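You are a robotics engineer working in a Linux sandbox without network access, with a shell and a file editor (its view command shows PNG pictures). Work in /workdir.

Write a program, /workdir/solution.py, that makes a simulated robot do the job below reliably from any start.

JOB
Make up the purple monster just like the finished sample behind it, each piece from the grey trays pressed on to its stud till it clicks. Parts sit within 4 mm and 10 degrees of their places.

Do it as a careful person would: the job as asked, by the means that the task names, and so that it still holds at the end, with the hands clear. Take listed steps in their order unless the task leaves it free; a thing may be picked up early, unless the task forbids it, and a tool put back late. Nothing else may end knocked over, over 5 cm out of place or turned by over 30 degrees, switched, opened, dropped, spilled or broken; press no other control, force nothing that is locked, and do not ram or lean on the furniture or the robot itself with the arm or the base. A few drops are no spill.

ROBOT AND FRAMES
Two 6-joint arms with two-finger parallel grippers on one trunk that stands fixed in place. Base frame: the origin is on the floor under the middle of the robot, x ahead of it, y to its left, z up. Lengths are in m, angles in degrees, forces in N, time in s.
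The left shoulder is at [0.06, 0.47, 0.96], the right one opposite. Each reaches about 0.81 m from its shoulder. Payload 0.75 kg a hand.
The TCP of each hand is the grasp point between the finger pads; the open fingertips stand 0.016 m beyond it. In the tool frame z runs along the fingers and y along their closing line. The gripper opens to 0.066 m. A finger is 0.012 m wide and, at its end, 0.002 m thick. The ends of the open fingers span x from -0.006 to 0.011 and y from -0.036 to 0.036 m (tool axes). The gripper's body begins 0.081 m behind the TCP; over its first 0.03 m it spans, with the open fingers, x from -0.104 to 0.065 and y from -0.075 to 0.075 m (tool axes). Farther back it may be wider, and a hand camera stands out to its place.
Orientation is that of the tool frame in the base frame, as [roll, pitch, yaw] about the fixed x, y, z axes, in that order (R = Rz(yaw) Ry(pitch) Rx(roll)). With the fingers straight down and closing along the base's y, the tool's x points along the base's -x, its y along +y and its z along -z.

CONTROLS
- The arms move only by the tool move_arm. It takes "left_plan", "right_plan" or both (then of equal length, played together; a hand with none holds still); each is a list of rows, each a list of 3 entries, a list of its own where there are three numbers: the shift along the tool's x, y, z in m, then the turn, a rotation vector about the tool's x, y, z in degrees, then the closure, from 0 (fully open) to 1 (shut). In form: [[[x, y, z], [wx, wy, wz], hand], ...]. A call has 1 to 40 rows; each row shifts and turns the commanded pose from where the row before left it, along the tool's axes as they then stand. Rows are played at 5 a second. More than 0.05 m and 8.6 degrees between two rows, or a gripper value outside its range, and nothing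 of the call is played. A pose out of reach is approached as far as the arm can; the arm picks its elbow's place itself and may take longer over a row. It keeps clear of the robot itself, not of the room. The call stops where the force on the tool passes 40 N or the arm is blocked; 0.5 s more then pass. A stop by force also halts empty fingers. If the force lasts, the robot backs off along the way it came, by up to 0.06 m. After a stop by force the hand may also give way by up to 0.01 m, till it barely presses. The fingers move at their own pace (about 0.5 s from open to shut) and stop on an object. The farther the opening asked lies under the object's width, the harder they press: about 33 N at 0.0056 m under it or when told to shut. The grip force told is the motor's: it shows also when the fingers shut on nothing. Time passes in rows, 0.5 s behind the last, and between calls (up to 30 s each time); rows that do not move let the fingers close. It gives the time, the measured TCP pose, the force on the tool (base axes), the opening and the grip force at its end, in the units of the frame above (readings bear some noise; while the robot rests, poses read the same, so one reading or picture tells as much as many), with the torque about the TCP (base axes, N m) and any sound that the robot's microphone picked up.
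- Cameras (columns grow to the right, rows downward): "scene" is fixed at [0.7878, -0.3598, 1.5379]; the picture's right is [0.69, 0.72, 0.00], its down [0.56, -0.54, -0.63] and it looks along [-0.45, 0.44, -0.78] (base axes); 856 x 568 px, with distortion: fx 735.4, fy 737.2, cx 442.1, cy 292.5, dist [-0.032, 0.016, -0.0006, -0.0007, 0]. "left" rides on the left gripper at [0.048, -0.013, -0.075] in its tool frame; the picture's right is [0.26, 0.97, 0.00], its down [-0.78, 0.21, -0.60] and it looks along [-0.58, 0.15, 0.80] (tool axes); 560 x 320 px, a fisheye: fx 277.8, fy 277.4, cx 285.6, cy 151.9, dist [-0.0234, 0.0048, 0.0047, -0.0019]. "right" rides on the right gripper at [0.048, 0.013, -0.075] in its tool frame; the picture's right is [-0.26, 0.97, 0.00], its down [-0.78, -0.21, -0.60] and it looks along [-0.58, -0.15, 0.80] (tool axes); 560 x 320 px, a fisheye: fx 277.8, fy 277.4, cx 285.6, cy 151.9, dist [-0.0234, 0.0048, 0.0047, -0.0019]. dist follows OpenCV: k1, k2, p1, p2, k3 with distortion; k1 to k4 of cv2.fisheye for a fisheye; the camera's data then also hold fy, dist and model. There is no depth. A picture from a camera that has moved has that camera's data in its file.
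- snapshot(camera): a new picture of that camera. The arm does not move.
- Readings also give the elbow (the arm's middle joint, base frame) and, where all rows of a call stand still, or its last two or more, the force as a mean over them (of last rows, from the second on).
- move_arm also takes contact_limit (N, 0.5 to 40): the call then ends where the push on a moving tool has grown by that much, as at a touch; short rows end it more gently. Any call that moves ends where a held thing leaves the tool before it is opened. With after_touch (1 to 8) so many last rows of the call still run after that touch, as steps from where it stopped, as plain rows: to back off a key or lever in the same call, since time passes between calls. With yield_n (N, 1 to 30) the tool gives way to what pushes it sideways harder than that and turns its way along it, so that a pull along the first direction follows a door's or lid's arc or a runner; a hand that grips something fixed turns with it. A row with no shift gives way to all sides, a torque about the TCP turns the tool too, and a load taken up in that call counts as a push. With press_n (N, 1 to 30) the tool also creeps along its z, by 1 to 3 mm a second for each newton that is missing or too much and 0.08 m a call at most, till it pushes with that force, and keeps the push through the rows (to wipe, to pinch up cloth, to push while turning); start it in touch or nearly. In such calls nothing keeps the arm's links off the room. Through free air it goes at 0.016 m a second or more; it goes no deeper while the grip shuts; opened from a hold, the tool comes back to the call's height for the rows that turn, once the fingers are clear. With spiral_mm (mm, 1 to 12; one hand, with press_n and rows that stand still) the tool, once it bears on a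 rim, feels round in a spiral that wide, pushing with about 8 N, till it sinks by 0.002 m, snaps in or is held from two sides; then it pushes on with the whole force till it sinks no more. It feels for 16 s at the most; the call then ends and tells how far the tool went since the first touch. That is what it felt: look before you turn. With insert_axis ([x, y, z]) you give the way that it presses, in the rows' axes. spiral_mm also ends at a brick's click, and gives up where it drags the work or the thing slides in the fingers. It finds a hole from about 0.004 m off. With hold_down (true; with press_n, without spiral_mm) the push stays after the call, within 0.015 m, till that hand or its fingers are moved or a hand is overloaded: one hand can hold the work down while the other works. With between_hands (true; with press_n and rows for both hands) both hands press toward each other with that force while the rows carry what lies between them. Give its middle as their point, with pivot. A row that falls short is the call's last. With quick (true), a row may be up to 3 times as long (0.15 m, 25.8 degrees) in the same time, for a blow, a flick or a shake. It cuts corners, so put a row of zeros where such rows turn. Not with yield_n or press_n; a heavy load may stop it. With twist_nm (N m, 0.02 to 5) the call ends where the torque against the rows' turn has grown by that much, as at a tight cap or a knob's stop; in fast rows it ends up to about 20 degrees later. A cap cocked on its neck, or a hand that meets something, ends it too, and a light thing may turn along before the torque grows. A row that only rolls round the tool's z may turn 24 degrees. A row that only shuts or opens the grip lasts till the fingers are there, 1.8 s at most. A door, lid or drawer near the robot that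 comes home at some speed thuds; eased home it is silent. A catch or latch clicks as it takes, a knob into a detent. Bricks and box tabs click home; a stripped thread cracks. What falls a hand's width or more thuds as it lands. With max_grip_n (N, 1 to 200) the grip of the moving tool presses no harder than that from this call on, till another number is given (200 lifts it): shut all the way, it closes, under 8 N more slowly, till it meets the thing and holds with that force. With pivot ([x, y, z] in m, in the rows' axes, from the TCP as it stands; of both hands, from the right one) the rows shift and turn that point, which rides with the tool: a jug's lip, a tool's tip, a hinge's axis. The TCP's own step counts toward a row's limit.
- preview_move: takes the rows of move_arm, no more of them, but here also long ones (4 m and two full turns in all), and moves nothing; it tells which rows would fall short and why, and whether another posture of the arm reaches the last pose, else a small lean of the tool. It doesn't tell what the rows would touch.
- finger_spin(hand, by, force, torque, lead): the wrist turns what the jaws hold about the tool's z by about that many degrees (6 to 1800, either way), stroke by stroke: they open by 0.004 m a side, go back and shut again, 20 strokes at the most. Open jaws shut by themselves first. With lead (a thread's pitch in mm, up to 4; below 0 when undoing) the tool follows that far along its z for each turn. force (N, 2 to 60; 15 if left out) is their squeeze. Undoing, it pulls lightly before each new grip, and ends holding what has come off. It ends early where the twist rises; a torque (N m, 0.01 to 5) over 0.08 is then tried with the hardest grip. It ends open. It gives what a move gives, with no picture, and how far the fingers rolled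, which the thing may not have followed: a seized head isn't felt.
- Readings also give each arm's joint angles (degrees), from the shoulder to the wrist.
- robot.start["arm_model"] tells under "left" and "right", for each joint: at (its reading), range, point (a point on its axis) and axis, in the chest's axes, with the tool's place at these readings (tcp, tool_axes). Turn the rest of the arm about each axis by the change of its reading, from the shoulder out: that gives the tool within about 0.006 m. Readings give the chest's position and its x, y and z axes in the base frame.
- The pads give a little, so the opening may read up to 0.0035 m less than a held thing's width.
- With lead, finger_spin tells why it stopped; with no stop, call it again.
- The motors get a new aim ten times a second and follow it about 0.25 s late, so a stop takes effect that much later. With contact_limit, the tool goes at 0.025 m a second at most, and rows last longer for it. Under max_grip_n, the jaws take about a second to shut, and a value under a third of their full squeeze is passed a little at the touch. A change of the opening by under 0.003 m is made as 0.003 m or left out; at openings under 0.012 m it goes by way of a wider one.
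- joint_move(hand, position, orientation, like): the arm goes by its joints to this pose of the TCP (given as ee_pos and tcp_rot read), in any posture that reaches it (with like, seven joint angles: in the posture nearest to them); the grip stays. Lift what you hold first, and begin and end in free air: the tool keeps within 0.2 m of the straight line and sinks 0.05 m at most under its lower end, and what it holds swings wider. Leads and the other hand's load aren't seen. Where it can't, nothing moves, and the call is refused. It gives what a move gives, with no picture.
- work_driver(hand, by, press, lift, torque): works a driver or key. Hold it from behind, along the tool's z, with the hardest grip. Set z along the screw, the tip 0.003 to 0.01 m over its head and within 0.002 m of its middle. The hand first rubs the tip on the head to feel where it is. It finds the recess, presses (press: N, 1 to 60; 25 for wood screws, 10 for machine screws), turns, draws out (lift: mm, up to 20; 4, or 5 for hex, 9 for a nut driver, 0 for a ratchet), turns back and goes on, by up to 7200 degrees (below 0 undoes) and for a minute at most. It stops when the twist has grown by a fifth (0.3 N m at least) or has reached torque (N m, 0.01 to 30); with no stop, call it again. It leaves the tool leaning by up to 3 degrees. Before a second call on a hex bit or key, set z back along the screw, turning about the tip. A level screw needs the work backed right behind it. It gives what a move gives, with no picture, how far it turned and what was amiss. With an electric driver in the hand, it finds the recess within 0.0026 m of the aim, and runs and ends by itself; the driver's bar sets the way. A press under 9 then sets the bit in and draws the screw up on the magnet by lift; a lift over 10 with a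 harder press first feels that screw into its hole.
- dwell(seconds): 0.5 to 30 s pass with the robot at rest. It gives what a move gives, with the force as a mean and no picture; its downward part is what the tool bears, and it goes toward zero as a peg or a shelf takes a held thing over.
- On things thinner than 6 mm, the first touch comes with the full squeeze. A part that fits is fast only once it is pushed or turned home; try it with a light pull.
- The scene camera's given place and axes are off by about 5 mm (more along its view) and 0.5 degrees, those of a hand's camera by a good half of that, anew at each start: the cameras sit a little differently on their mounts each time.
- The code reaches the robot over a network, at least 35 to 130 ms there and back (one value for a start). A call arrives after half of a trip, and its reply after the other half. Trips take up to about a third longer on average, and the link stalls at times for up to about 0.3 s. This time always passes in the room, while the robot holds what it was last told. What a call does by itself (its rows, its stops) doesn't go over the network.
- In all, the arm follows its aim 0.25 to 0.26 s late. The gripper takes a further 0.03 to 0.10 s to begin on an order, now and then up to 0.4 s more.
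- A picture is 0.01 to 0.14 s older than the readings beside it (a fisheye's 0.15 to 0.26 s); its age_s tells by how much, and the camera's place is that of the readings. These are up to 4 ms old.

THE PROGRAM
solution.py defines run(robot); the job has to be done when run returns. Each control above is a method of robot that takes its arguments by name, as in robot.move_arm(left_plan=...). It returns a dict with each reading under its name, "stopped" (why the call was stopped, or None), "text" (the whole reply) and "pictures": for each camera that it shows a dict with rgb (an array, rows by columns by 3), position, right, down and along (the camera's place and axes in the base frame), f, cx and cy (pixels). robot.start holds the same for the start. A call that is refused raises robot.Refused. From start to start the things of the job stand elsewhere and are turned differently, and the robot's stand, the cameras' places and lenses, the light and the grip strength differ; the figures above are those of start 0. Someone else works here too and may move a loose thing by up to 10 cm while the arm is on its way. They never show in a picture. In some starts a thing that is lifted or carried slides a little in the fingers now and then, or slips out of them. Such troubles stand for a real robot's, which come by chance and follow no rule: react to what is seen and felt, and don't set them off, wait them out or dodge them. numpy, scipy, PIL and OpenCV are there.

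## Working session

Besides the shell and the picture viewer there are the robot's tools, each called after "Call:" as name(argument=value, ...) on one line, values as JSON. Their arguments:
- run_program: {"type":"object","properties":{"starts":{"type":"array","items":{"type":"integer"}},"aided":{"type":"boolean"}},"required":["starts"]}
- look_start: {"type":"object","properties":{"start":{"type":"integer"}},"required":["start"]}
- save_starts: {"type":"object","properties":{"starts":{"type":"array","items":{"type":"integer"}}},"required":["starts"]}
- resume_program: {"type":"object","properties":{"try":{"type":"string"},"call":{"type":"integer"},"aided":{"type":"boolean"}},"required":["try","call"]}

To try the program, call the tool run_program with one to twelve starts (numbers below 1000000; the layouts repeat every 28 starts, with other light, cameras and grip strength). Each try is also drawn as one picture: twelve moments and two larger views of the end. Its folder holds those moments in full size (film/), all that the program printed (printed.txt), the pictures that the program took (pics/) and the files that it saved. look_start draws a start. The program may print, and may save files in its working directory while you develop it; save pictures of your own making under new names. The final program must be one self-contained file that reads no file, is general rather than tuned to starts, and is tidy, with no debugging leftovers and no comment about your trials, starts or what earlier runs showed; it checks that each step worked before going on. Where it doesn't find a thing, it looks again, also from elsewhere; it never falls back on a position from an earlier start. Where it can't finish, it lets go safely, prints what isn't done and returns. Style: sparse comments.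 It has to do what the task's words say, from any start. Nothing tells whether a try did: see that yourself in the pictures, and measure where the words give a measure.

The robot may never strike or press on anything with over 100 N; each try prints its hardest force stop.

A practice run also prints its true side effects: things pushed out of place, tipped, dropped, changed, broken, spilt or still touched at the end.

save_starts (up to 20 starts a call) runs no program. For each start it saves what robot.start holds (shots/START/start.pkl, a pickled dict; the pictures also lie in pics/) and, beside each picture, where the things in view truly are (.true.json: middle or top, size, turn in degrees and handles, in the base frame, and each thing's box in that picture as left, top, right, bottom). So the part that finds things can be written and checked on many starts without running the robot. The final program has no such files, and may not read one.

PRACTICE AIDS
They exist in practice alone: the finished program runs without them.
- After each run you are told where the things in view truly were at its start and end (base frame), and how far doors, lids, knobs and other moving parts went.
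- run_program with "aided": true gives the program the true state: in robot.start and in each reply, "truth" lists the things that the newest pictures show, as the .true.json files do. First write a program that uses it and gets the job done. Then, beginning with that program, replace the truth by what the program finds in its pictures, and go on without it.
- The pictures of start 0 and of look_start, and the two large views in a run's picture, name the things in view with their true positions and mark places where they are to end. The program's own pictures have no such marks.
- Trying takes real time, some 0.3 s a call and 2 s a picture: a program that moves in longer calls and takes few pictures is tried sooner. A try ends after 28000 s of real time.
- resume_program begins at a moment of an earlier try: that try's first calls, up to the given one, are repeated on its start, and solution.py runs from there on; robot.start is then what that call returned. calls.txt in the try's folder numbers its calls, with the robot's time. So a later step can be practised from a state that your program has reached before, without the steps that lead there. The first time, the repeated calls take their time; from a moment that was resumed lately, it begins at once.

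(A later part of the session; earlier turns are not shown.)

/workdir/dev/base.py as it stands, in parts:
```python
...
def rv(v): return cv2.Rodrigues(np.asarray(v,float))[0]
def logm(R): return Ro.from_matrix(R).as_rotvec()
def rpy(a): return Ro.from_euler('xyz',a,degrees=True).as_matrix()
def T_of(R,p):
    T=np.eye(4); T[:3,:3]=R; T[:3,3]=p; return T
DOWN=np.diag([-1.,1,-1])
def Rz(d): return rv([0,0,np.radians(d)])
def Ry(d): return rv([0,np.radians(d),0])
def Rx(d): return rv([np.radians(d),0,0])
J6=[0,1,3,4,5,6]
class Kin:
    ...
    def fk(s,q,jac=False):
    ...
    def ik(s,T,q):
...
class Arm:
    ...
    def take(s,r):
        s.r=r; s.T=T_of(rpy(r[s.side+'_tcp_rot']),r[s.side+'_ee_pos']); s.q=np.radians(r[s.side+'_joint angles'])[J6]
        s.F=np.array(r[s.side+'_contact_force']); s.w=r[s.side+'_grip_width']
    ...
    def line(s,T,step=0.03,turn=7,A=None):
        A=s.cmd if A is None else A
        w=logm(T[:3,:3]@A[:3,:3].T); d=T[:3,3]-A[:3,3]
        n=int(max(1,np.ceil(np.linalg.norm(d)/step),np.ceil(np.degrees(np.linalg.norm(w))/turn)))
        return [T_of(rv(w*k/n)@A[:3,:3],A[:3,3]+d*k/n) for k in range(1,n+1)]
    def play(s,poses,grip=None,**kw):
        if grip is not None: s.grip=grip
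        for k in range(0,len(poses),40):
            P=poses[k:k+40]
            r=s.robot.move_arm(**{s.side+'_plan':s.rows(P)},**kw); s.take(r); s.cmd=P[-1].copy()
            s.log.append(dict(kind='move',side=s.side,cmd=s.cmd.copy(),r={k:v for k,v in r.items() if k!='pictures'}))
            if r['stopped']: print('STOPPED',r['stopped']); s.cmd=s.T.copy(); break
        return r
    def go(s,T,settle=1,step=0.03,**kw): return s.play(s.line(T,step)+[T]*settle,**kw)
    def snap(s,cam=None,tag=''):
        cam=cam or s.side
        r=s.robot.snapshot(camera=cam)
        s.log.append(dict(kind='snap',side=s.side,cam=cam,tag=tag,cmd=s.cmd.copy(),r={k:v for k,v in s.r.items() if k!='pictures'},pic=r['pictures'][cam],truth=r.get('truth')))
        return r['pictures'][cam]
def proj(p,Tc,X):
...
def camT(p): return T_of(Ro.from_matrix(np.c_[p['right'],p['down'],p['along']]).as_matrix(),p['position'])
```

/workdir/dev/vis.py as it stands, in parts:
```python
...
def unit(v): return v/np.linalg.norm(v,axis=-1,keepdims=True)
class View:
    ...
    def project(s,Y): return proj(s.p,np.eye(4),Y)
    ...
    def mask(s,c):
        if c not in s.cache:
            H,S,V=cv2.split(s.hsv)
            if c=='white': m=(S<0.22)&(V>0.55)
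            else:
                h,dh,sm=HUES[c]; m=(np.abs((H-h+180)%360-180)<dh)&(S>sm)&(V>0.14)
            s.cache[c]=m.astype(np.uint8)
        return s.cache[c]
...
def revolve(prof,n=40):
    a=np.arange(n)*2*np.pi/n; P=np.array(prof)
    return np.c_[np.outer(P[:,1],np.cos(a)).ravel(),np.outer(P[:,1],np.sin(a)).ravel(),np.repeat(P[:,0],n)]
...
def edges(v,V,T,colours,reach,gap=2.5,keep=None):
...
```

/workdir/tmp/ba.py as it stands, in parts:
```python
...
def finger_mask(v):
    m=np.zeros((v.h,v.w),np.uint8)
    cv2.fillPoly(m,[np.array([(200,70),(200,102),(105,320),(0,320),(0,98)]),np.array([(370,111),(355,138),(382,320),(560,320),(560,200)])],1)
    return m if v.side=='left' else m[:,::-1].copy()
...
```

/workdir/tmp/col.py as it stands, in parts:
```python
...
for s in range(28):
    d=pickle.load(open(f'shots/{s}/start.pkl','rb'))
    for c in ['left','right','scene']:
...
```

```bash
cd /workdir; cat >> dev/base.py <<'E'
def read_q(kin,r,side):
    q0=np.radians(r[side+'_joint angles'])[J6]; T=T_of(rpy(r[side+'_tcp_rot']),r[side+'_ee_pos']); q=q0.copy()
    for i in range(2):
        F,J,_,_=kin.fk(q,True); w=np.r_[[1/1e-4]*3,[1/1.7e-3]*9]
        e=np.r_[T[:3,3]-F[:3,3],logm(T[:3,:3]@F[:3,:3].T),q0-q]
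        q=q+np.linalg.lstsq(np.vstack([J,np.eye(6)])*w[:,None],e*w,rcond=None)[0]
    return q
E
cat > solution.py <<'E'
import sys; sys.path.insert(0,'/workdir/dev')
from base import *
def run(robot):
    log=[]; L=Arm(robot,'left',log); Rr=Arm(robot,'right',log); out=[]
    try:
      for A,T in ((L,T_of(Rz(-20)@DOWN,[0.40,0.27,0.86])),(L,T_of(Rz(-50)@Ry(-15)@DOWN,[0.48,0.0,0.86])),(Rr,T_of(Rz(62)@Ry(-50)@DOWN,[0.40,0.13,0.87]))):
        if A is Rr: L.go(T_of(DOWN,[0.35,0.45,0.95]))
        q,_=A.kin.ik(T,A.q)
        r=robot.joint_move(hand=A.side,position=T[:3,3].tolist(),orientation=Ro.from_matrix(T[:3,:3]).as_euler('xyz',degrees=True).tolist())
        A.take(r); A.cmd=T.copy(); print(r['text'])
        amp=np.radians([.8,1.6,1.3,1,1,1.5])
        seq=[0,0,0]+list(np.linspace(0,1,7)[1:])+[1,1]+list(np.linspace(1,-1,13)[1:])+[-1,-1]+list(np.linspace(-1,1,13)[1:])+[0,0,0,-1,-1,-1,1,1,1]
        for k in seq:
            c=q+amp*k; r=A.play([A.kin.fk(c)])
            out.append((A.side,k,c,read_q(A.kin,r,A.side),A.F,r[A.side+'_ft_torque'],r['time_s'],q))
    finally:
      pickle.dump(out,open('out.pkl','wb'))
E
cat > tmp/plot.py <<'E'
import cv2,numpy as np
def plot(series,w=280,h=260,title='',eq=False):
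    im=np.full((h,w,3),255,np.uint8); A=np.vstack([np.c_[x,y] for x,y in series]); lo,hi=A.min(0),A.max(0); hi=np.maximum(hi,lo+1e-9)
    f=lambda P:np.c_[10+(P[:,0]-lo[0])/(hi[0]-lo[0])*(w-20),h-15-(P[:,1]-lo[1])/(hi[1]-lo[1])*(h-35)].round().astype(np.int32)
    z=f(np.zeros((1,2)))[0]; cv2.line(im,(0,z[1]),(w,z[1]),(200,200,200)); cv2.line(im,(z[0],0),(z[0],h),(200,200,200))
    for (x,y),c in zip(series,[(200,0,0),(0,0,220),(0,150,0),(0,150,200),(150,0,150),(0,0,0)]*5):
        P=f(np.c_[x,y]); cv2.polylines(im,[P],False,c,1,cv2.LINE_AA)
        for p in P: cv2.circle(im,tuple(p),2,c,-1)
    cv2.putText(im,'%s y %.2f..%.2f'%(title,lo[1],hi[1]),(5,12),0,.42,(0,0,0)); cv2.putText(im,'x %.2f..%.2f'%(lo[0],hi[0]),(5,h-3),0,.42,(0,0,0))
    return im
E
```

```text
(no output)
```

Call:
run_program(starts=[0])

```text
start 0: the program crashed; ended at 76 s after 92 calls; force stops 0; side effects: none; picture: runs/006_start0/film.png
truly, at the start (base frame, m): monster body middle [0.533, 0.247, 0.771], turned 7.0 degrees; monster big eye middle [0.491, -0.193, 0.766], turned -88.0 degrees; monster nose middle [0.489, -0.138, 0.762], turned -88.0 degrees; monster small eye middle [0.405, -0.026, 0.765], turned -88.0 degrees; monster belly button middle [0.407, -0.081, 0.76], turned -88.0 degrees; monster horn middle [0.533, 0.548, 0.765], turned 86.0 degrees; monster ear middle [0.485, -0.023, 0.766], turned -88.0 degrees; monster yellow-handed arm middle [0.451, 0.414, 0.764], turned -90.0 degrees; monster red-footed leg middle [0.454, 0.579, 0.767], turned -90.0 degrees; monster small eye middle [0.409, -0.136, 0.765], turned -88.0 degrees; monster belly button middle [0.411, -0.191, 0.76], turned -88.0 degrees; monster horn middle [0.533, 0.453, 0.765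], turned 86.0 degrees; monster ear middle [0.487, -0.083, 0.766], turned -88.0 degrees; monster red-handed arm middle [0.452, 0.524, 0.764], turned -90.0 degrees; monster yellow-footed leg middle [0.453, 0.469, 0.767], turned -90.0 degrees; face tray middle [0.448, -0.11, 0.755], turned -88.0 degrees
truly, at the end (base frame, m): monster body middle [0.533, 0.247, 0.771], turned 7.0 degrees; monster big eye middle [0.491, -0.193, 0.766], turned -88.0 degrees; monster nose middle [0.489, -0.138, 0.762], turned -88.0 degrees; monster small eye middle [0.405, -0.026, 0.765], turned -88.0 degrees; monster belly button middle [0.407, -0.081, 0.76], turned -88.0 degrees; monster horn middle [0.533, 0.548, 0.765], turned 86.0 degrees; monster ear middle [0.485, -0.023, 0.766], turned -88.0 degrees; monster yellow-handed arm middle [0.451, 0.414, 0.764], turned -90.0 degrees; monster red-footed leg middle [0.454, 0.579, 0.767], turned -90.0 degrees; monster small eye middle [0.409, -0.136, 0.765], turned -88.0 degrees; monster belly button middle [0.411, -0.191, 0.76], turned -88.0 degrees; monster horn middle [0.533, 0.453, 0.765], turned 86.0 degrees; monster ear middle [0.487, -0.083, 0.766], turned -88.0 degrees; monster red-handed arm middle [0.452, 0.524, 0.764], turned -90.0 degrees; monster yellow-footed leg middle [0.453, 0.469, 0.767], turned -90.0 degrees; face tray middle [0.448, -0.11, 0.755], turned -88.0 degrees
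time_s: 1.5
left_ee_pos: [0.3993, 0.2704, 0.8589]
left_tcp_rot: [-179.9, -0.3, 160.3]
left_contact_force: [1.2, -1.1, 1.8]
left_ft_torque: [0.08, 0.1, -0.01]
left_grip_width: 0.066
left_grasp_force: 0.1
left_joint angles: [30.4, 17.5, 0.0, 106.8, 0.1, 55.9, 10.6]
left_elbow: [0.1871, 0.3961, 1.228]
right_ee_pos: [0.2757, -0.0831, 1.0548]
right_tcp_rot: [-179.2, -0.6, -179.8]
right_contact_force: [-0.9, -0.3, -0.1]
right_ft_torque: [0.02, -0.07, -0.01]
right_grip_width: 0.066
right_grasp_force: 0.0
right_joint angles: [60.8, 17.6, 0.0, 67.3, 0.2, 96.1, 60.6]
right_elbow: [0.132, -0.341, 1.2278]
chest position: [-0.0, -0.0001, 0.9601]
chest axes: [[1.0, 0.0, 0.0], [0.0, 1.0, 0.0], [0.0, 0.0, 1.0]]
time_s: 40.6
left_ee_pos: [0.4772, 0.0029, 0.8493]
left_tcp_rot: [-179.9, 13.6, 130.5]
left_contact_force: [-8.5, 9.6, -0.8]
left_ft_torque: [-0.13, -0.09, 0.03]
left_grip_width: 0.066
left_grasp_force: 0.0
left_joint angles: [48.1, 55.7, 0.0, 41.3, 0.4, 69.4, -1.6]
left_elbow: [0.2482, 0.2611, 1.0802]
right_ee_pos: [0.276, -0.0834, 1.0549]
right_tcp_rot: [-179.2, -0.7, -179.9]
right_contact_force: [-0.9, 0.3, 0.7]
right_ft_torque: [-0.05, 0.01, -0.02]
right_grip_width: 0.066
right_grasp_force: 0.1
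right_joint angles: [60.7, 17.6, 0.0, 67.3, 0.3, 96.2, 60.6]
right_elbow: [0.132, -0.341, 1.2278]
chest position: [-0.0, -0.0001, 0.9601]
chest axes: [[1.0, 0.0, 0.0], [0.0, 1.0, 0.0], [0.0, 0.0, 1.0]]
Traceback (most recent call last):
  File "solution.py", line 14, in run
    c=q+amp*k; r=A.play([A.kin.fk(c)])
                 ~~~~~~^^^^^^^^^^^^^^^
  File "/workdir/dev/base.py", line 63, in play
    r=s.robot.move_arm(**{s.side+'_plan':s.rows(P)},**kw); s.take(r); s.cmd=P[-1].copy()
Refused: row 1 steps farther than a row can; nothing moved
```

```bash
cd /workdir; cat > tmp/a4.py <<'E'
import sys; sys.path.insert(0,'/workdir/dev'); sys.path.insert(0,'/workdir/tmp')
from base import *
from plot import plot
np.set_printoptions(precision=2)
O=pickle.load(open(sys.argv[1]+'/out.pkl','rb'))
G={}
for o in O: G.setdefault(tuple(o[7]),[]).append(o)
rows=[]
for g in G.values():
    C=np.degrees([o[2]-o[7] for o in g]); Q=np.degrees([o[3]-o[7] for o in g])
    rows.append(np.hstack([plot([(C[:,j],Q[:,j])],title='q%d'%j) for j in range(6)]))
    rows.append(np.hstack([plot([(np.arange(len(C)),C[:,j]-Q[:,j])],title='c-q%d'%j) for j in range(6)]))
cv2.imwrite('tmp/z.png',np.vstack(rows))
for o in list(G.values())[0][::2]: print('%.2f'%o[1],np.degrees(o[2]-o[3]),o[4],o[5])
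E
python3 tmp/a4.py runs/006_start0
```

```text
0.00 [ 0.06 -0.14 -0.13 -0.17  0.02  0.03] [ 1.8 -1.   1.4] [0.1, 0.08, -0.01]
0.00 [ 0.06 -0.18 -0.15 -0.2   0.03 -0.01] [ 1.7 -0.4  1.9] [0.12, 0.07, -0.03]
0.33 [ 0.04 -0.13 -0.06  0.25  0.06  0.11] [-1.   0.8  1.7] [-0.11, -0.08, 0.02]
0.67 [ 0.06 -0.13 -0.13  0.14  0.07  0.12] [ 0.5 -0.5  1.8] [0.06, 0.07, -0.02]
1.00 [ 0.11 -0.23  0.05  0.12  0.13  0.21] [0.2 0.6 2.1] [0.02, -0.06, -0.03]
1.00 [ 0.11 -0.28  0.03  0.12  0.1   0.22] [0.5 1.1 3. ] [-0.02, -0.02, 0.0]
0.67 [-0.19 -0.83 -0.41 -0.01 -0.13 -0.3 ] [-1.5  0.1 -0.8] [-0.01, 0.06, -0.02]
0.33 [-0.1  -1.31 -0.53 -0.27 -0.28 -0.1 ] [-1.7  1.  -2.4] [-0.06, -0.08, 0.04]
0.00 [-0.3  -1.6  -0.81  0.02 -0.09 -0.4 ] [ 0.6 -0.7 -4. ] [0.02, 0.09, 0.06]
-0.33 [-0.28 -1.67 -0.82  0.1  -0.22 -0.38] [ 0.2  0.6 -3.3] [-0.06, 0.04, 0.03]
-0.67 [-0.33 -1.76 -0.62  0.05 -0.44 -0.5 ] [-0.4 -0.8 -3.9] [-0.03, 0.04, 0.03]
-1.00 [-0.24 -1.69 -0.72 -0.1  -0.22 -0.27] [ 1.1 -1.2 -2.8] [0.01, 0.08, 0.01]
-1.00 [-0.2  -1.66 -0.64 -0.07 -0.19 -0.26] [ 1.9 -0.8 -4. ] [-0.03, 0.03, 0.02]
-0.67 [ 0.04 -1.1  -0.22  0.05  0.05  0.09] [ 0.4 -0.5 -1.2] [-0.06, -0.09, 0.01]
-0.33 [ 0.11 -0.6  -0.1   0.21  0.11 -0.06] [ 2.9 -1.6  0.7] [0.1, 0.08, -0.04]
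0.00 [ 0.16 -0.33  0.2   0.14  0.04  0.05] [ 0.  -0.6  2.4] [-0.03, -0.09, -0.06]
0.33 [ 0.15 -0.11 -0.22  0.14  0.25  0.2 ] [ 0.5 -0.5  2.6] [0.05, 0.11, 0.03]
0.67 [ 0.01 -0.22 -0.13  0.18  0.26  0.04] [-0.1 -0.4  1.7] [-0.12, -0.11, 0.02]
1.00 [ 0.12 -0.29  0.01  0.12  0.31  0.32] [ 0.3 -0.3  1.7] [-0.08, -0.05, -0.01]
0.00 [-0.   -1.72 -0.91 -0.09 -0.21 -0.07] [ 0.5  0.  -2.1] [0.07, 0.1, 0.05]
-1.00 [-0.12 -1.62 -0.91 -0.17 -0.19 -0.19] [-0.3 -0.2 -2.7] [0.04, 0.1, 0.03]
-1.00 [-0.14 -1.58 -0.85 -0.18 -0.18  0.1 ] [-0.2 -0.4 -3.1] [0.09, 0.11, 0.02]
1.00 [ 0.17 -0.04 -0.18  0.09  0.4   0.41] [ 0.9 -0.1  1.8] [-0.04, -0.04, -0.06]
```

View /workdir/tmp/z.png

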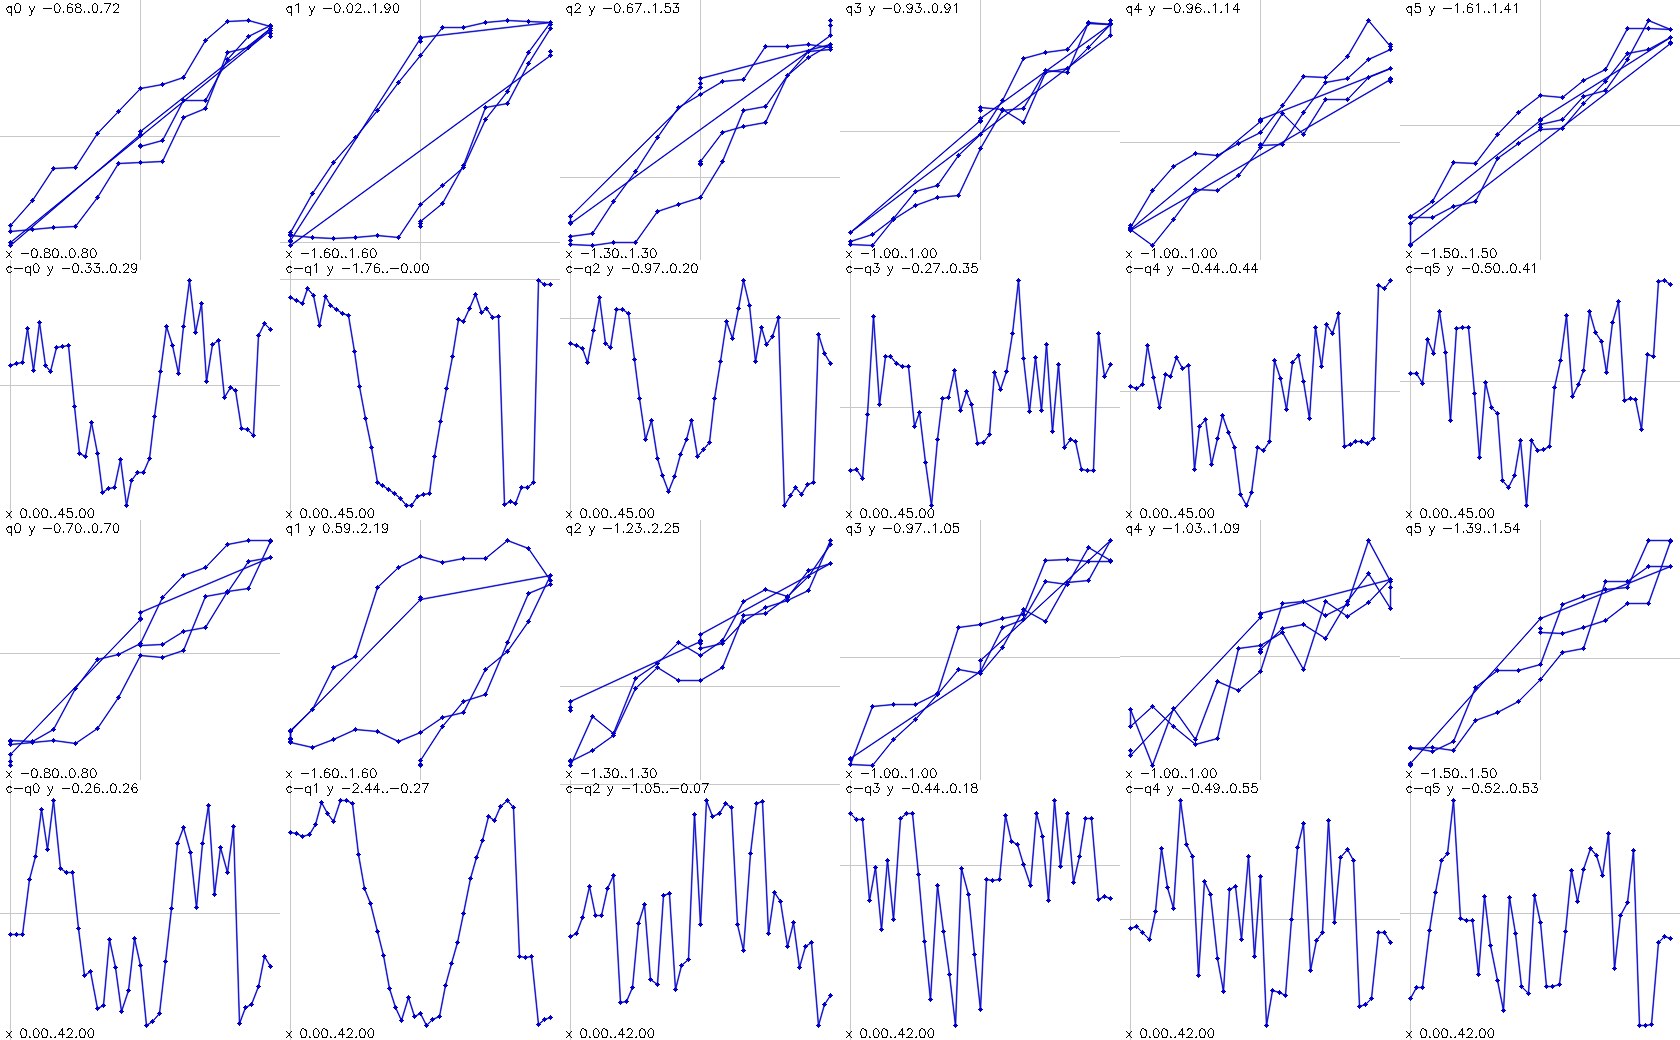

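```bash
cd /workdir; cat > solution.py <<'E'
import sys; sys.path.insert(0,'/workdir/dev')
from base import *
def jm(robot,A,T):
    r=robot.joint_move(hand=A.side,position=T[:3,3].tolist(),orientation=Ro.from_matrix(T[:3,:3]).as_euler('xyz',degrees=True).tolist())
    A.take(r); A.cmd=T.copy()
def run(robot):
    log=[]; L=Arm(robot,'left',log); Rr=Arm(robot,'right',log); out=[]
    rng=np.random.default_rng(2)
    try:
      jm(robot,Rr,T_of(DOWN,[0.33,-0.35,0.98]))
      T=T_of(DOWN,[0.38,0.2,0.80]); jm(robot,L,T_of(DOWN,[0.38,0.2,0.9])); L.go(T)
      for g in (0,.25,.5,.7,1): L.play([T]*4,grip=g); L.snap(tag='finger')
      L.play([T]*3,grip=0)
      T=T_of(DOWN,[0.38,0.2,0.86]); L.go(T)
      q,_=L.kin.ik(T,L.q); amp=np.radians([.8,1.6,1.3,1,1,1.5])
      for k in [0]*5+list(np.linspace(0,1,31)[1:])+[1]*10+list(np.linspace(1,-.5,46)[1:]):
            c=q+amp*k; r=L.play([L.kin.fk(c)])
            out.append((L.side,k,c,read_q(L.kin,r,L.side),L.F,r[L.side+'_ft_torque'],r['time_s'],q))
      for i in range(16):
        tgt=np.array([0.533,0.247,0.78])
        for k in range(5000):
            R=Rz(rng.uniform(-75,75))@Ry(rng.uniform(-30,10))@Rx(rng.uniform(-20,20))@DOWN
            dirn=R@np.array([-0.42,0.11,0.9])
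            p=tgt-dirn*rng.uniform(0.15,0.22)-R@np.array([0.048,-0.013,-0.075])
            T=T_of(R,p); q,e=L.kin.ik(T,L.q)
            if e<1e-4 and p[2]>0.83 and p[0]<0.52 and abs(q[3])<1.2 and q[4]>0.4 and q[4]<2.0 and abs(q[5])<2.8: break
        L.go(T,settle=2); L.snap(tag='body')
      L.go(T_of(DOWN,[0.35,0.45,0.95]))
      for i in range(20):
        tgt=np.array([0.45,-0.11,0.76])
        for k in range(5000):
            R=Rz(rng.uniform(-40,120))@Ry(rng.uniform(-45,15))@Rx(rng.uniform(-20,20))@DOWN
            dirn=R@np.array([-0.36,-0.1,0.93])
            p=tgt-dirn*rng.uniform(0.17,0.26)-R@np.array([0.048,0.013,-0.075])
            T=T_of(R,p); q,e=Rr.kin.ik(T,Rr.q)
            if e<1e-4 and p[2]>0.85 and p[0]<0.5 and p[0]>0.32 and abs(q[3])<1.2 and q[4]>0.4 and q[4]<2.0 and abs(q[5])<2.8: break
        Rr.go(T,settle=2); Rr.snap(tag='face')
    finally:
      pickle.dump(out,open('out.pkl','wb'))
      pickle.dump(dict(start=robot.start,log=log),open('log.pkl','wb'))
E
```

```text
(no output)
```

Call:
run_program(starts=[0], aided=true)

```text
start 0: the program ran to its end; ended at 190 s after 178 calls; force stops 0; side effects: none; picture: runs/007_start0/film.png
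truly, at the start (base frame, m): monster body middle [0.533, 0.247, 0.771], turned 7.0 degrees; monster big eye middle [0.491, -0.193, 0.766], turned -88.0 degrees; monster nose middle [0.489, -0.138, 0.762], turned -88.0 degrees; monster small eye middle [0.405, -0.026, 0.765], turned -88.0 degrees; monster belly button middle [0.407, -0.081, 0.76], turned -88.0 degrees; monster horn middle [0.533, 0.548, 0.765], turned 86.0 degrees; monster ear middle [0.485, -0.023, 0.766], turned -88.0 degrees; monster yellow-handed arm middle [0.451, 0.414, 0.764], turned -90.0 degrees; monster red-footed leg middle [0.454, 0.579, 0.767], turned -90.0 degrees; monster small eye middle [0.409, -0.136, 0.765], turned -88.0 degrees; monster belly button middle [0.411, -0.191, 0.76], turned -88.0 degrees; monster horn middle [0.533, 0.453, 0.765], turned 86.0 degrees; monster ear middle [0.487, -0.083, 0.766], turned -88.0 degrees; monster red-handed arm middle [0.452, 0.524, 0.764], turned -90.0 degrees; monster yellow-footed leg middle [0.453, 0.469, 0.767], turned -90.0 degrees; face tray middle [0.448, -0.11, 0.755], turned -88.0 degrees
truly, at the end (base frame, m): monster body middle [0.533, 0.247, 0.771], turned 7.0 degrees; monster big eye middle [0.491, -0.193, 0.766], turned -88.0 degrees; monster nose middle [0.489, -0.138, 0.762], turned -88.0 degrees; monster small eye middle [0.405, -0.026, 0.765], turned -88.0 degrees; monster belly button middle [0.407, -0.081, 0.76], turned -88.0 degrees; monster horn middle [0.533, 0.548, 0.765], turned 86.0 degrees; monster ear middle [0.485, -0.023, 0.766], turned -88.0 degrees; monster yellow-handed arm middle [0.451, 0.414, 0.764], turned -90.0 degrees; monster red-footed leg middle [0.454, 0.579, 0.767], turned -90.0 degrees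; monster small eye middle [0.409, -0.136, 0.765], turned -88.0 degrees; monster belly button middle [0.411, -0.191, 0.76], turned -88.0 degrees; monster horn middle [0.533, 0.453, 0.765], turned 86.0 degrees; monster ear middle [0.487, -0.083, 0.766], turned -88.0 degrees; monster red-handed arm middle [0.452, 0.524, 0.764], turned -90.0 degrees; monster yellow-footed leg middle [0.453, 0.469, 0.767], turned -90.0 degrees; face tray middle [0.448, -0.11, 0.755], turned -88.0 degrees
```

```bash
cd /workdir; R=$(ls -d runs/*start0 | tail -1); echo $R; python3 tmp/a4.py $R | head -0; python3 - <<E
import pickle,cv2,numpy as np
D=pickle.load(open('$R/log.pkl','rb')); S=[e for e in D['log'] if e['kind']=='snap']
ims=[e['pic']['rgb'][:,:,::-1] for e in S]
print([e['r']['left_grip_width'] for e in S[:5]])
z=cv2.imread('tmp/z.png')
cv2.imwrite('tmp/z.png',np.vstack([z,np.hstack([ims[0],ims[3],ims[4]]),np.hstack(ims[5:8])]))
E
```

```text
runs/007_start0
[0.066, 0.05, 0.033, 0.02, 0.0]Exception ignored on flushing sys.stdout:
BrokenPipeError: [Errno 32] Broken pipe
```

View /workdir/tmp/z.png

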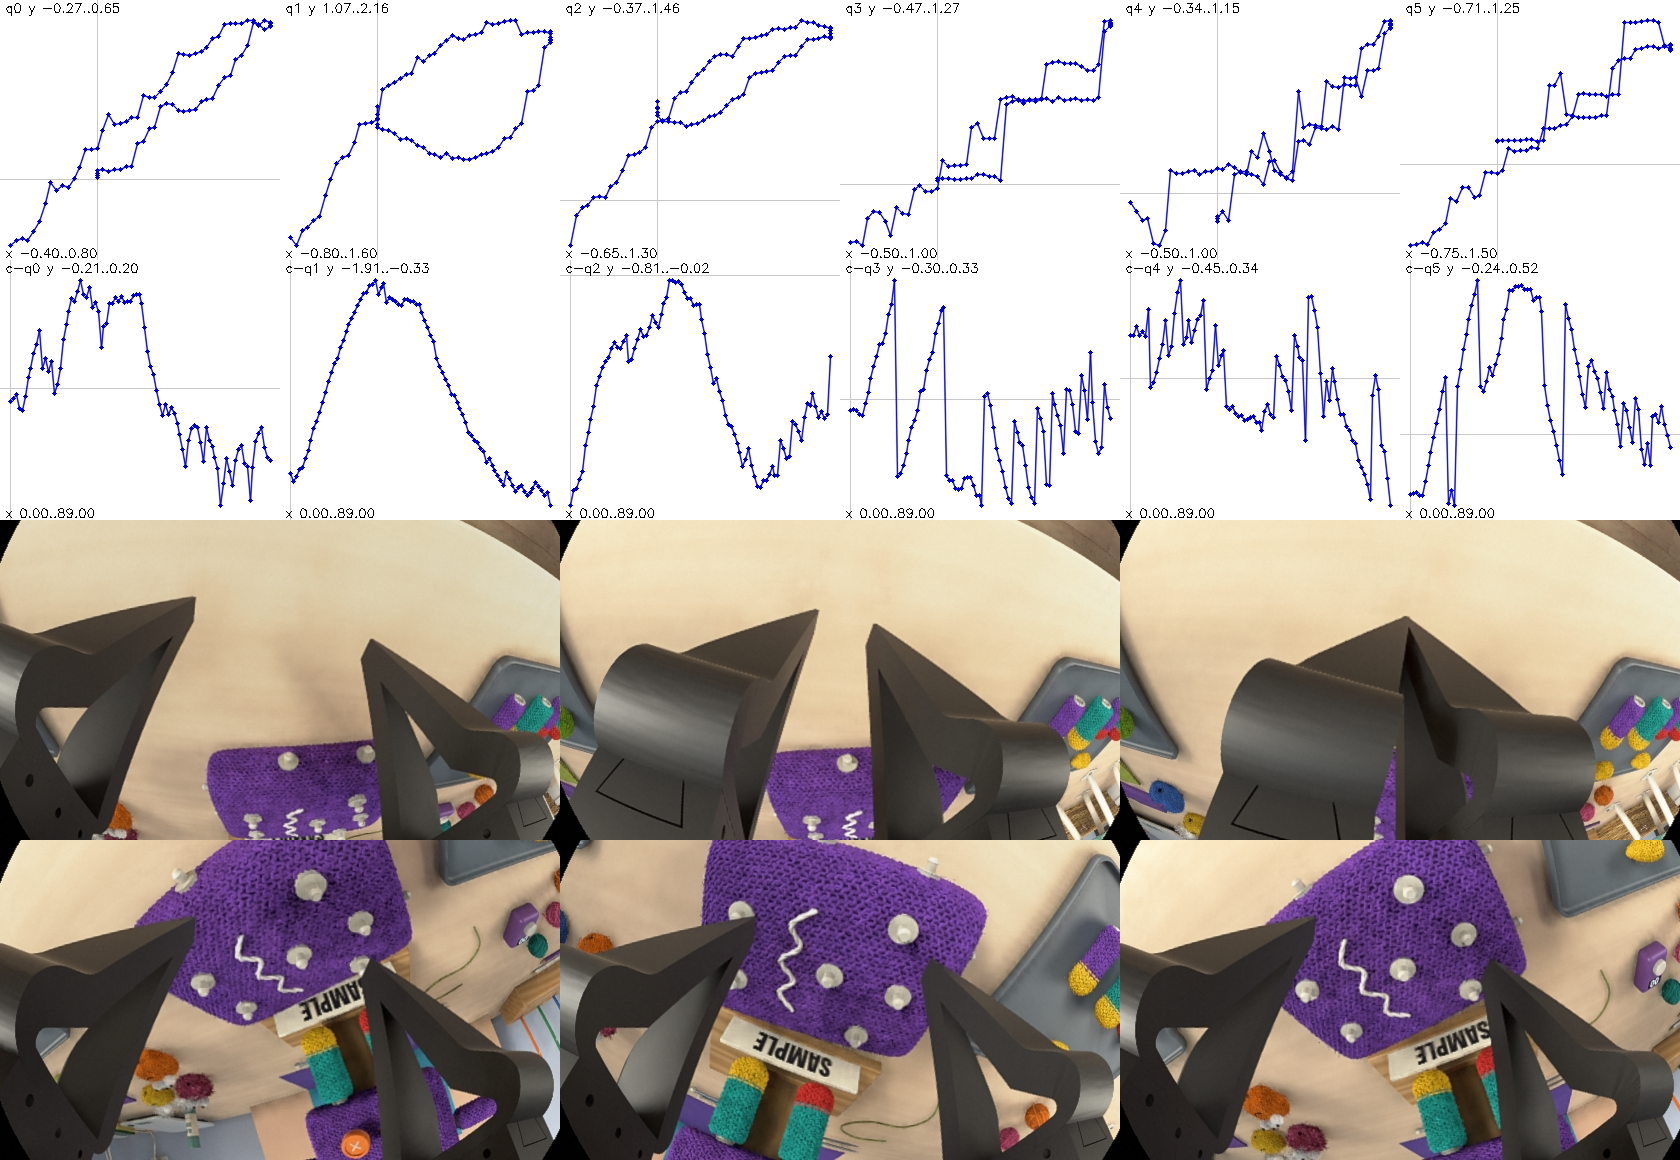

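```bash
cd /workdir; cat > dev/cal0.py <<'E'
from base import *
MT={'left':np.array([[0.2564,-0.7751,-0.5775,0.0482],[0.9666,0.206,0.1526,-0.0131],[0.0007,-0.5973,0.802,-0.0744],[0,0,0,1]])}
MT['left'][:3,:3]=Ro.from_matrix(MT['left'][:3,:3]).as_matrix()
def grav(K,q):
    T,J,A,P=K.fk(q,True); g=np.array([0,0,-9.81])
    ms=[(1,(P[1]+P[2])/2,0.8),(2,(P[2]+P[4])/2,0.75),(5,(T@[-.01,0,-.12,1])[:3],0.8)]
    return np.array([sum(A[j]@np.cross(c-P[j],m*g) for l,c,m in ms if l>=j) for j in range(6)])
def X6(r,t): return T_of(rv(np.radians(r)),np.array(t)*1e-3)
def cam0(K,e):
    q,_=K.ik(camT(e['pic'])@np.linalg.inv(MT['left']),np.radians(e['r']['left_joint angles'])[J6])
    return X6([.38,-.09,-.83],[.58,3.42,-6.25])@K.fk(q+np.radians([.83,-.42,-.1,-5.12,2.1,0])+np.radians([0,.02,.07,.14,.28,2.17])*grav(K,q))@X6([-.32,-.28,1.4],[.49,1.74,.86])@MT['left']
E
cat > tmp/z.py <<'E'
import sys; sys.path.insert(0,'/workdir/dev')
from vis import *
from cal0 import *
D=pickle.load(open('runs/007_start0/log.pkl','rb')); K=Kin(D['start'],'left')
S=[e for e in D['log'] if e['kind']=='snap' and e['tag']=='body']
B=T_of(Rz(7),[.533,.247,.75])
g=np.arange(-85,85,.25)*1e-3; x,y=np.meshgrid(g,-g)
def ortho(z):
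    P=np.c_[x.ravel(),y.ravel(),np.full(x.size,z)]@B[:3,:3].T+B[:3,3]; out=[]
    for e in S:
        U=proj(e['pic'],cam0(K,e),P).reshape(*x.shape,2).astype(np.float32)
        out.append(cv2.remap(e['pic']['rgb'][:,:,::-1],U[...,0],U[...,1],cv2.INTER_CUBIC))
    return out
o=ortho(.043); m=np.median(o,0).astype(np.uint8)
for k in range(-80,81,10):
    p=int((k+85)*4); cv2.line(m,(p,0),(p,680),(0,255,255) if k==0 else (0,110,110)); cv2.line(m,(0,p),(680,p),(0,255,255) if k==0 else (0,110,110))
def crop(i,b,k): return cv2.resize(S[i]['pic']['rgb'][b[1]:b[3],b[0]:b[2],::-1],None,fx=k,fy=k,interpolation=cv2.INTER_CUBIC)
r=np.vstack([np.hstack([crop(0,(160,10,228,78),5),crop(0,(280,10,348,78),5),crop(0,(210,135,278,203),5)]),np.hstack([crop(1,(340,0,408,68),5),crop(1,(310,120,378,188),5),crop(2,(150,15,218,83),5)])])
cv2.imwrite('tmp/z.png',np.hstack([m,r]))
E
python3 tmp/z.py
```

```text
(no output)
```

View /workdir/tmp/z.png

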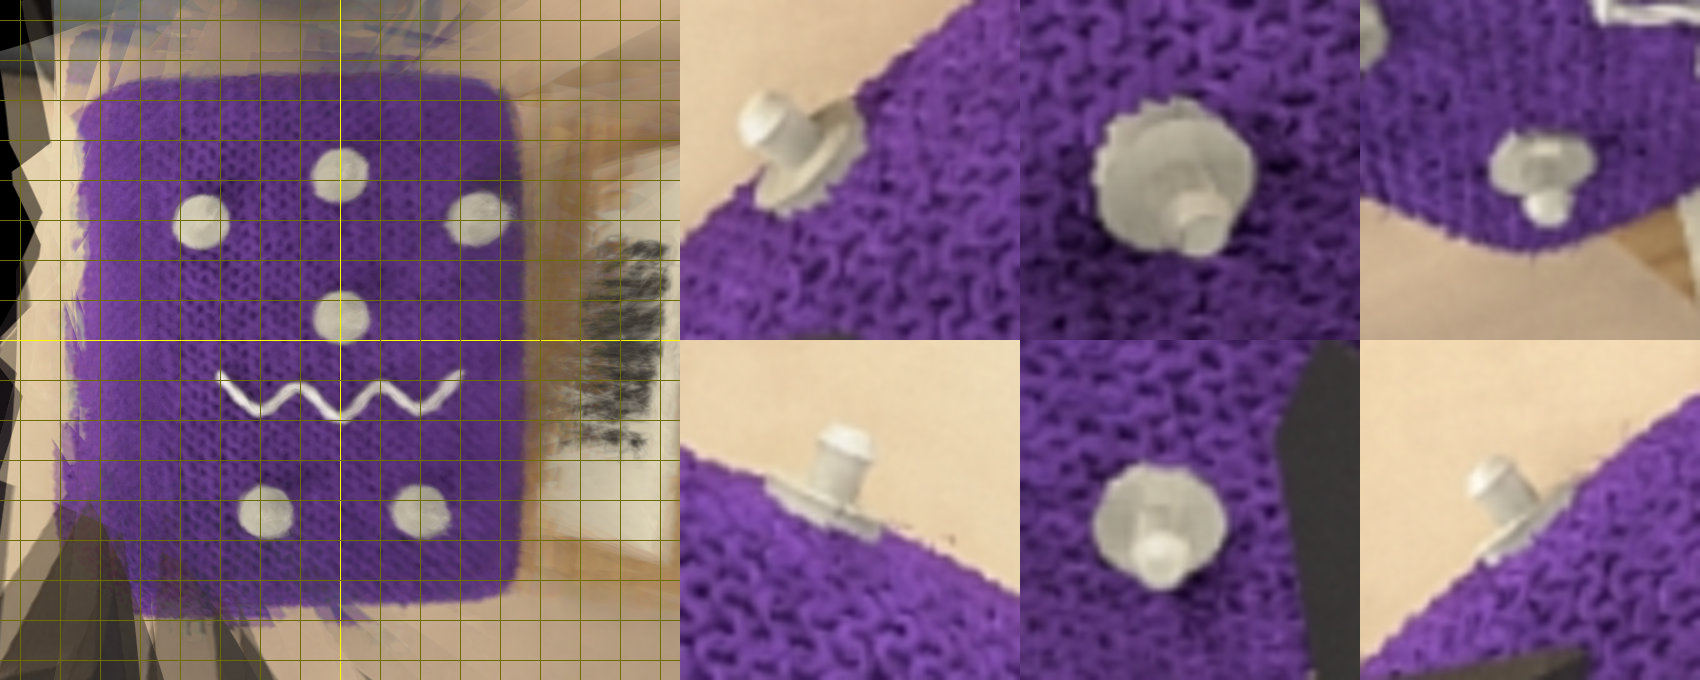

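```bash
cd /workdir; cat > tmp/bodyba.py <<'E'
import sys; sys.path.insert(0,'/workdir/dev'); sys.path.insert(0,'/workdir/tmp')
from vis import *
from cal0 import *
from ba import finger_mask
import json
from scipy.optimize import least_squares
np.set_printoptions(precision=2)
names='big_y sm_x sm_y nose_y but_x but_y top_z sm_z but_z side_x ear_y arm_y end_y horn_x leg_x side_z rdisc rpin hpin a b c e1 e2 zc'.split()
P=np.array([41.5,34.5,30,5.5,19.5,-43,43,43,43,58.5,35,-17,71,26,27,21,6.7,2.7,7,57.5,70,21,.25,.5,21.])
def studs(P):
    p=dict(zip(names,P)); Z,X,Y=np.eye(3)[[2,0,1]]
    L=[((0,p['big_y'],p['top_z']),Z),((0,p['nose_y'],p['top_z']),Z)]
    for s in(-1,1): L+=[((s*p['sm_x'],p['sm_y'],p['sm_z']),Z),((s*p['but_x'],p['but_y'],p['but_z']),Z),((s*p['side_x'],p['ear_y'],p['side_z']),s*X),((s*p['side_x'],p['arm_y'],p['side_z']),s*X),((s*p['horn_x'],p['end_y'],p['side_z']),Y),((s*p['leg_x'],-p['end_y'],p['side_z']),-Y)]
    out=[]
    for c,n in L:
        a=unit(np.cross(n,[.3,.4,.5])); R=np.c_[a,np.cross(n,a),n]
        d=revolve(np.array([(-1.2,p['rdisc']),(0,p['rdisc']-.3)]),24)@R.T+c; pin=revolve(np.array([(0,p['rpin']),(p['hpin']-1.3,p['rpin']),(p['hpin'],p['rpin']-1.2)]),12)@R.T+c
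        out.append((np.array(c)*1e-3,n,d*1e-3,pin*1e-3))
    return out
def body(P):
    p=dict(zip(names,P)); f=lambda x,e:np.sign(x)*np.abs(x)**e
    u=np.arctan2(*[f(g(np.linspace(0,2*np.pi,64,endpoint=False)),1/.45) for g in(np.sin,np.cos)]); w=np.arctan2(*[f(g(np.linspace(-1.55,1.55,21)),1/.7) for g in(np.sin,np.cos)])
    u,w=[a.ravel() for a in np.meshgrid(u,w)]
    return np.c_[p['a']*f(np.cos(w),p['e2'])*f(np.cos(u),p['e1']),p['b']*f(np.cos(w),p['e2'])*f(np.sin(u),p['e1']),p['zc']+p['c']*f(np.sin(w),p['e2'])]*1e-3
Vs=[]
D=pickle.load(open('runs/007_start0/log.pkl','rb')); K=Kin(D['start'],'left'); B=T_of(Rz(7),[.533,.247,.75])
for e in [e for e in D['log'] if e['kind']=='snap' and e['tag']=='body']:
    v=View(e['pic']); v.side='left'; v.hidden=finger_mask(v); v.C0=np.linalg.inv(B)@cam0(K,e); v.sd=[.003]*3+[.0006]*3; Vs.append(v)
for s in range(28):
    d=pickle.load(open(f'shots/{s}/start.pkl','rb')); v=View(d['pictures']['scene']); T=json.load(open(f'shots/{s}/pics/000_scene.true.json'))['things']
    b=[t for t in T if 'body' in t['name']][0]; T=[t for t in T if 'box' in t and max(t['size'])<.07]
    X=np.array([t['centre'] for t in T]); U=np.array([[(t['box'][0]+t['box'][2])/2-.5,(t['box'][1]+t['box'][3])/2-.5] for t in T])
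    mk=lambda x:T_of(rv(x[:3])@v.T[:3,:3],v.T[:3,3]+x[3:])
    r=least_squares(lambda x:np.r_[(proj(v.p,mk(x),X)-U).ravel(),x[3:]/.01],np.zeros(6),loss='soft_l1')
    v.C0=np.linalg.inv(T_of(Rz(b['yaw']),b['centre'][:2]+[.75]))@mk(r.x); v.sd=[.01]*3+[.01]*3; Vs.append(v)
for v in Vs: v.C=v.C0.copy(); v.cache['np']=1-v.mask('purple')
def parts(P): return [body(P)]+[x for s in studs(P) for x in s[2:]]
for it in range(14):
    PA=parts(P); dP=[[ (b-a)/1e-3 for a,b in zip(PA,parts(P+1e-3*e))] for e in np.eye(len(P))]; ST=studs(P)
    n=len(P)+6*len(Vs); H=np.zeros((n,n)); g=np.zeros(n); rb=[];rs=[]
    for i,v in enumerate(Vs):
        T=np.linalg.inv(v.C); v.E=[]; hulls=[cv2.convexHull(v.project(V@T[:3,:3].T+T[:3,3]).astype(np.float32)) for V in PA]
        for k,V in enumerate(PA):
            if k:
                c,nn=ST[(k-1)//2][:2]
                if unit(v.C[:3,3]-c)@nn<0.3: continue
            X,M,E,ti=edges(v,V,T,['np'] if k else ['purple'],(6 if it<5 else 2.5) if k%2 or not k else 2,gap=1.5 if k else 3)
            if not len(X): continue
            U=v.project(X@T[:3,:3].T+T[:3,3]); others=range(1,len(PA)) if k==0 else [k+1 if k%2 else k-1]
            ok=np.array([all(cv2.pointPolygonTest(hulls[o],tuple(map(float,u)),True)<-1.5 for o in others) for u in U])
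            X,M,E=X[ok],M[ok],E[ok]
            if not len(X): continue
            v.E.append(E); Mw=M@v.C[:3,:3].T; Dw=X-v.C[:3,3]; sc=v.f/np.linalg.norm(Dw,axis=1)
            r=(Mw*Dw).sum(1)*sc; w=1/(1+(r/(2 if it<5 else .7))**2)*(1 if k else .3); (rs if k else rb).append(r)
            near=np.argmin(np.linalg.norm(X[:,None]-V[None],axis=2),1)
            J=np.c_[np.stack([(d[k][near]*Mw).sum(1) for d in dP],1),np.cross(Mw,Dw),-Mw]*sc[:,None]
            ix=np.r_[:len(P),len(P)+6*i:len(P)+6*i+6]; H[np.ix_(ix,ix)]+=J.T@(J*w[:,None]); g[ix]+=J.T@(w*r)
        ix=len(P)+6*i+np.arange(6); w=1/np.array(v.sd)**2; H[ix,ix]+=w; g[ix]+=w*np.r_[logm(v.C[:3,:3]@v.C0[:3,:3].T),v.C[:3,3]-v.C0[:3,3]]
    ix=np.arange(len(P)); H[ix,ix]+=np.where(P<1,1e3,1)*(1 if it else 1e4)
    d=-np.linalg.solve(H,g); P=P+d[:len(P)]
    for i,v in enumerate(Vs): x=d[len(P)+6*i:][:6]; v.C=T_of(rv(x[:3])@v.C[:3,:3],v.C[:3,3]+x[3:])
    print(it,[(len(np.concatenate(r)),np.median(np.abs(np.concatenate(r))).round(2)) for r in(rb,rs)])
print(dict(zip(names,P.round(2).tolist())))
ims=[]
for i in (0,1,4,16+5,16+12,16+22):
    v=Vs[i]; T=np.linalg.inv(v.C); k=2 if i<16 else 3.5; u=v.project(T[None,:3,3])[0]; A=np.array([[k,0,280-k*u[0]],[0,k,250-k*u[1]]])
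    im=cv2.warpAffine(v.p['rgb'][:,:,::-1],A,(560,500),flags=cv2.INTER_CUBIC)
    for V in parts(P): cv2.polylines(im,[(cv2.convexHull((v.project(V@T[:3,:3].T+T[:3,3])*k+A[:,2]).astype(np.float32))*8).astype(np.int32)],True,(0,255,0),1,cv2.LINE_AA,3)
    ims.append(im)
cv2.imwrite('tmp/z.png',np.vstack([np.hstack(ims[:3]),np.hstack(ims[3:])]))
E
time python3 tmp/bodyba.py
```

```text
0 [(4177, np.float64(1.08)), (6546, np.float64(0.68))]
1 [(4223, np.float64(0.9)), (6632, np.float64(0.4))]
2 [(4386, np.float64(0.38)), (6644, np.float64(0.22))]
3 [(4407, np.float64(0.38)), (6703, np.float64(0.21))]
4 [(4407, np.float64(0.39)), (6708, np.float64(0.21))]
5 [(4397, np.float64(0.39)), (6707, np.float64(0.21))]
6 [(4383, np.float64(0.36)), (6690, np.float64(0.2))]
7 [(4379, np.float64(0.34)), (6682, np.float64(0.2))]
8 [(4371, np.float64(0.33)), (6673, np.float64(0.2))]
9 [(4372, np.float64(0.33)), (6673, np.float64(0.19))]
10 [(4372, np.float64(0.33)), (6675, np.float64(0.19))]
11 [(4374, np.float64(0.32)), (6678, np.float64(0.19))]
12 [(4375, np.float64(0.32)), (6675, np.float64(0.19))]
13 [(4376, np.float64(0.32)), (6678, np.float64(0.19))]
{'big_y': 40.8, 'sm_x': 34.14, 'sm_y': 29.62, 'nose_y': 5.61, 'but_x': 19.05, 'but_y': -42.58, 'top_z': 45.03, 'sm_z': 44.62, 'but_z': 45.11, 'side_x': 58.73, 'ear_y': 35.51, 'arm_y': -16.86, 'end_y': 71.8, 'horn_x': 25.11, 'leg_x': 24.95, 'side_z': 20.72, 'rdisc': 6.71, 'rpin': 2.77, 'hpin': 7.23, 'a': 57.26, 'b': 71.53, 'c': 22.16, 'e1': 0.17, 'e2': 0.48, 'zc': 20.69}
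real	0m19.617s
user	0m18.849s
sys	0m0.902s
```

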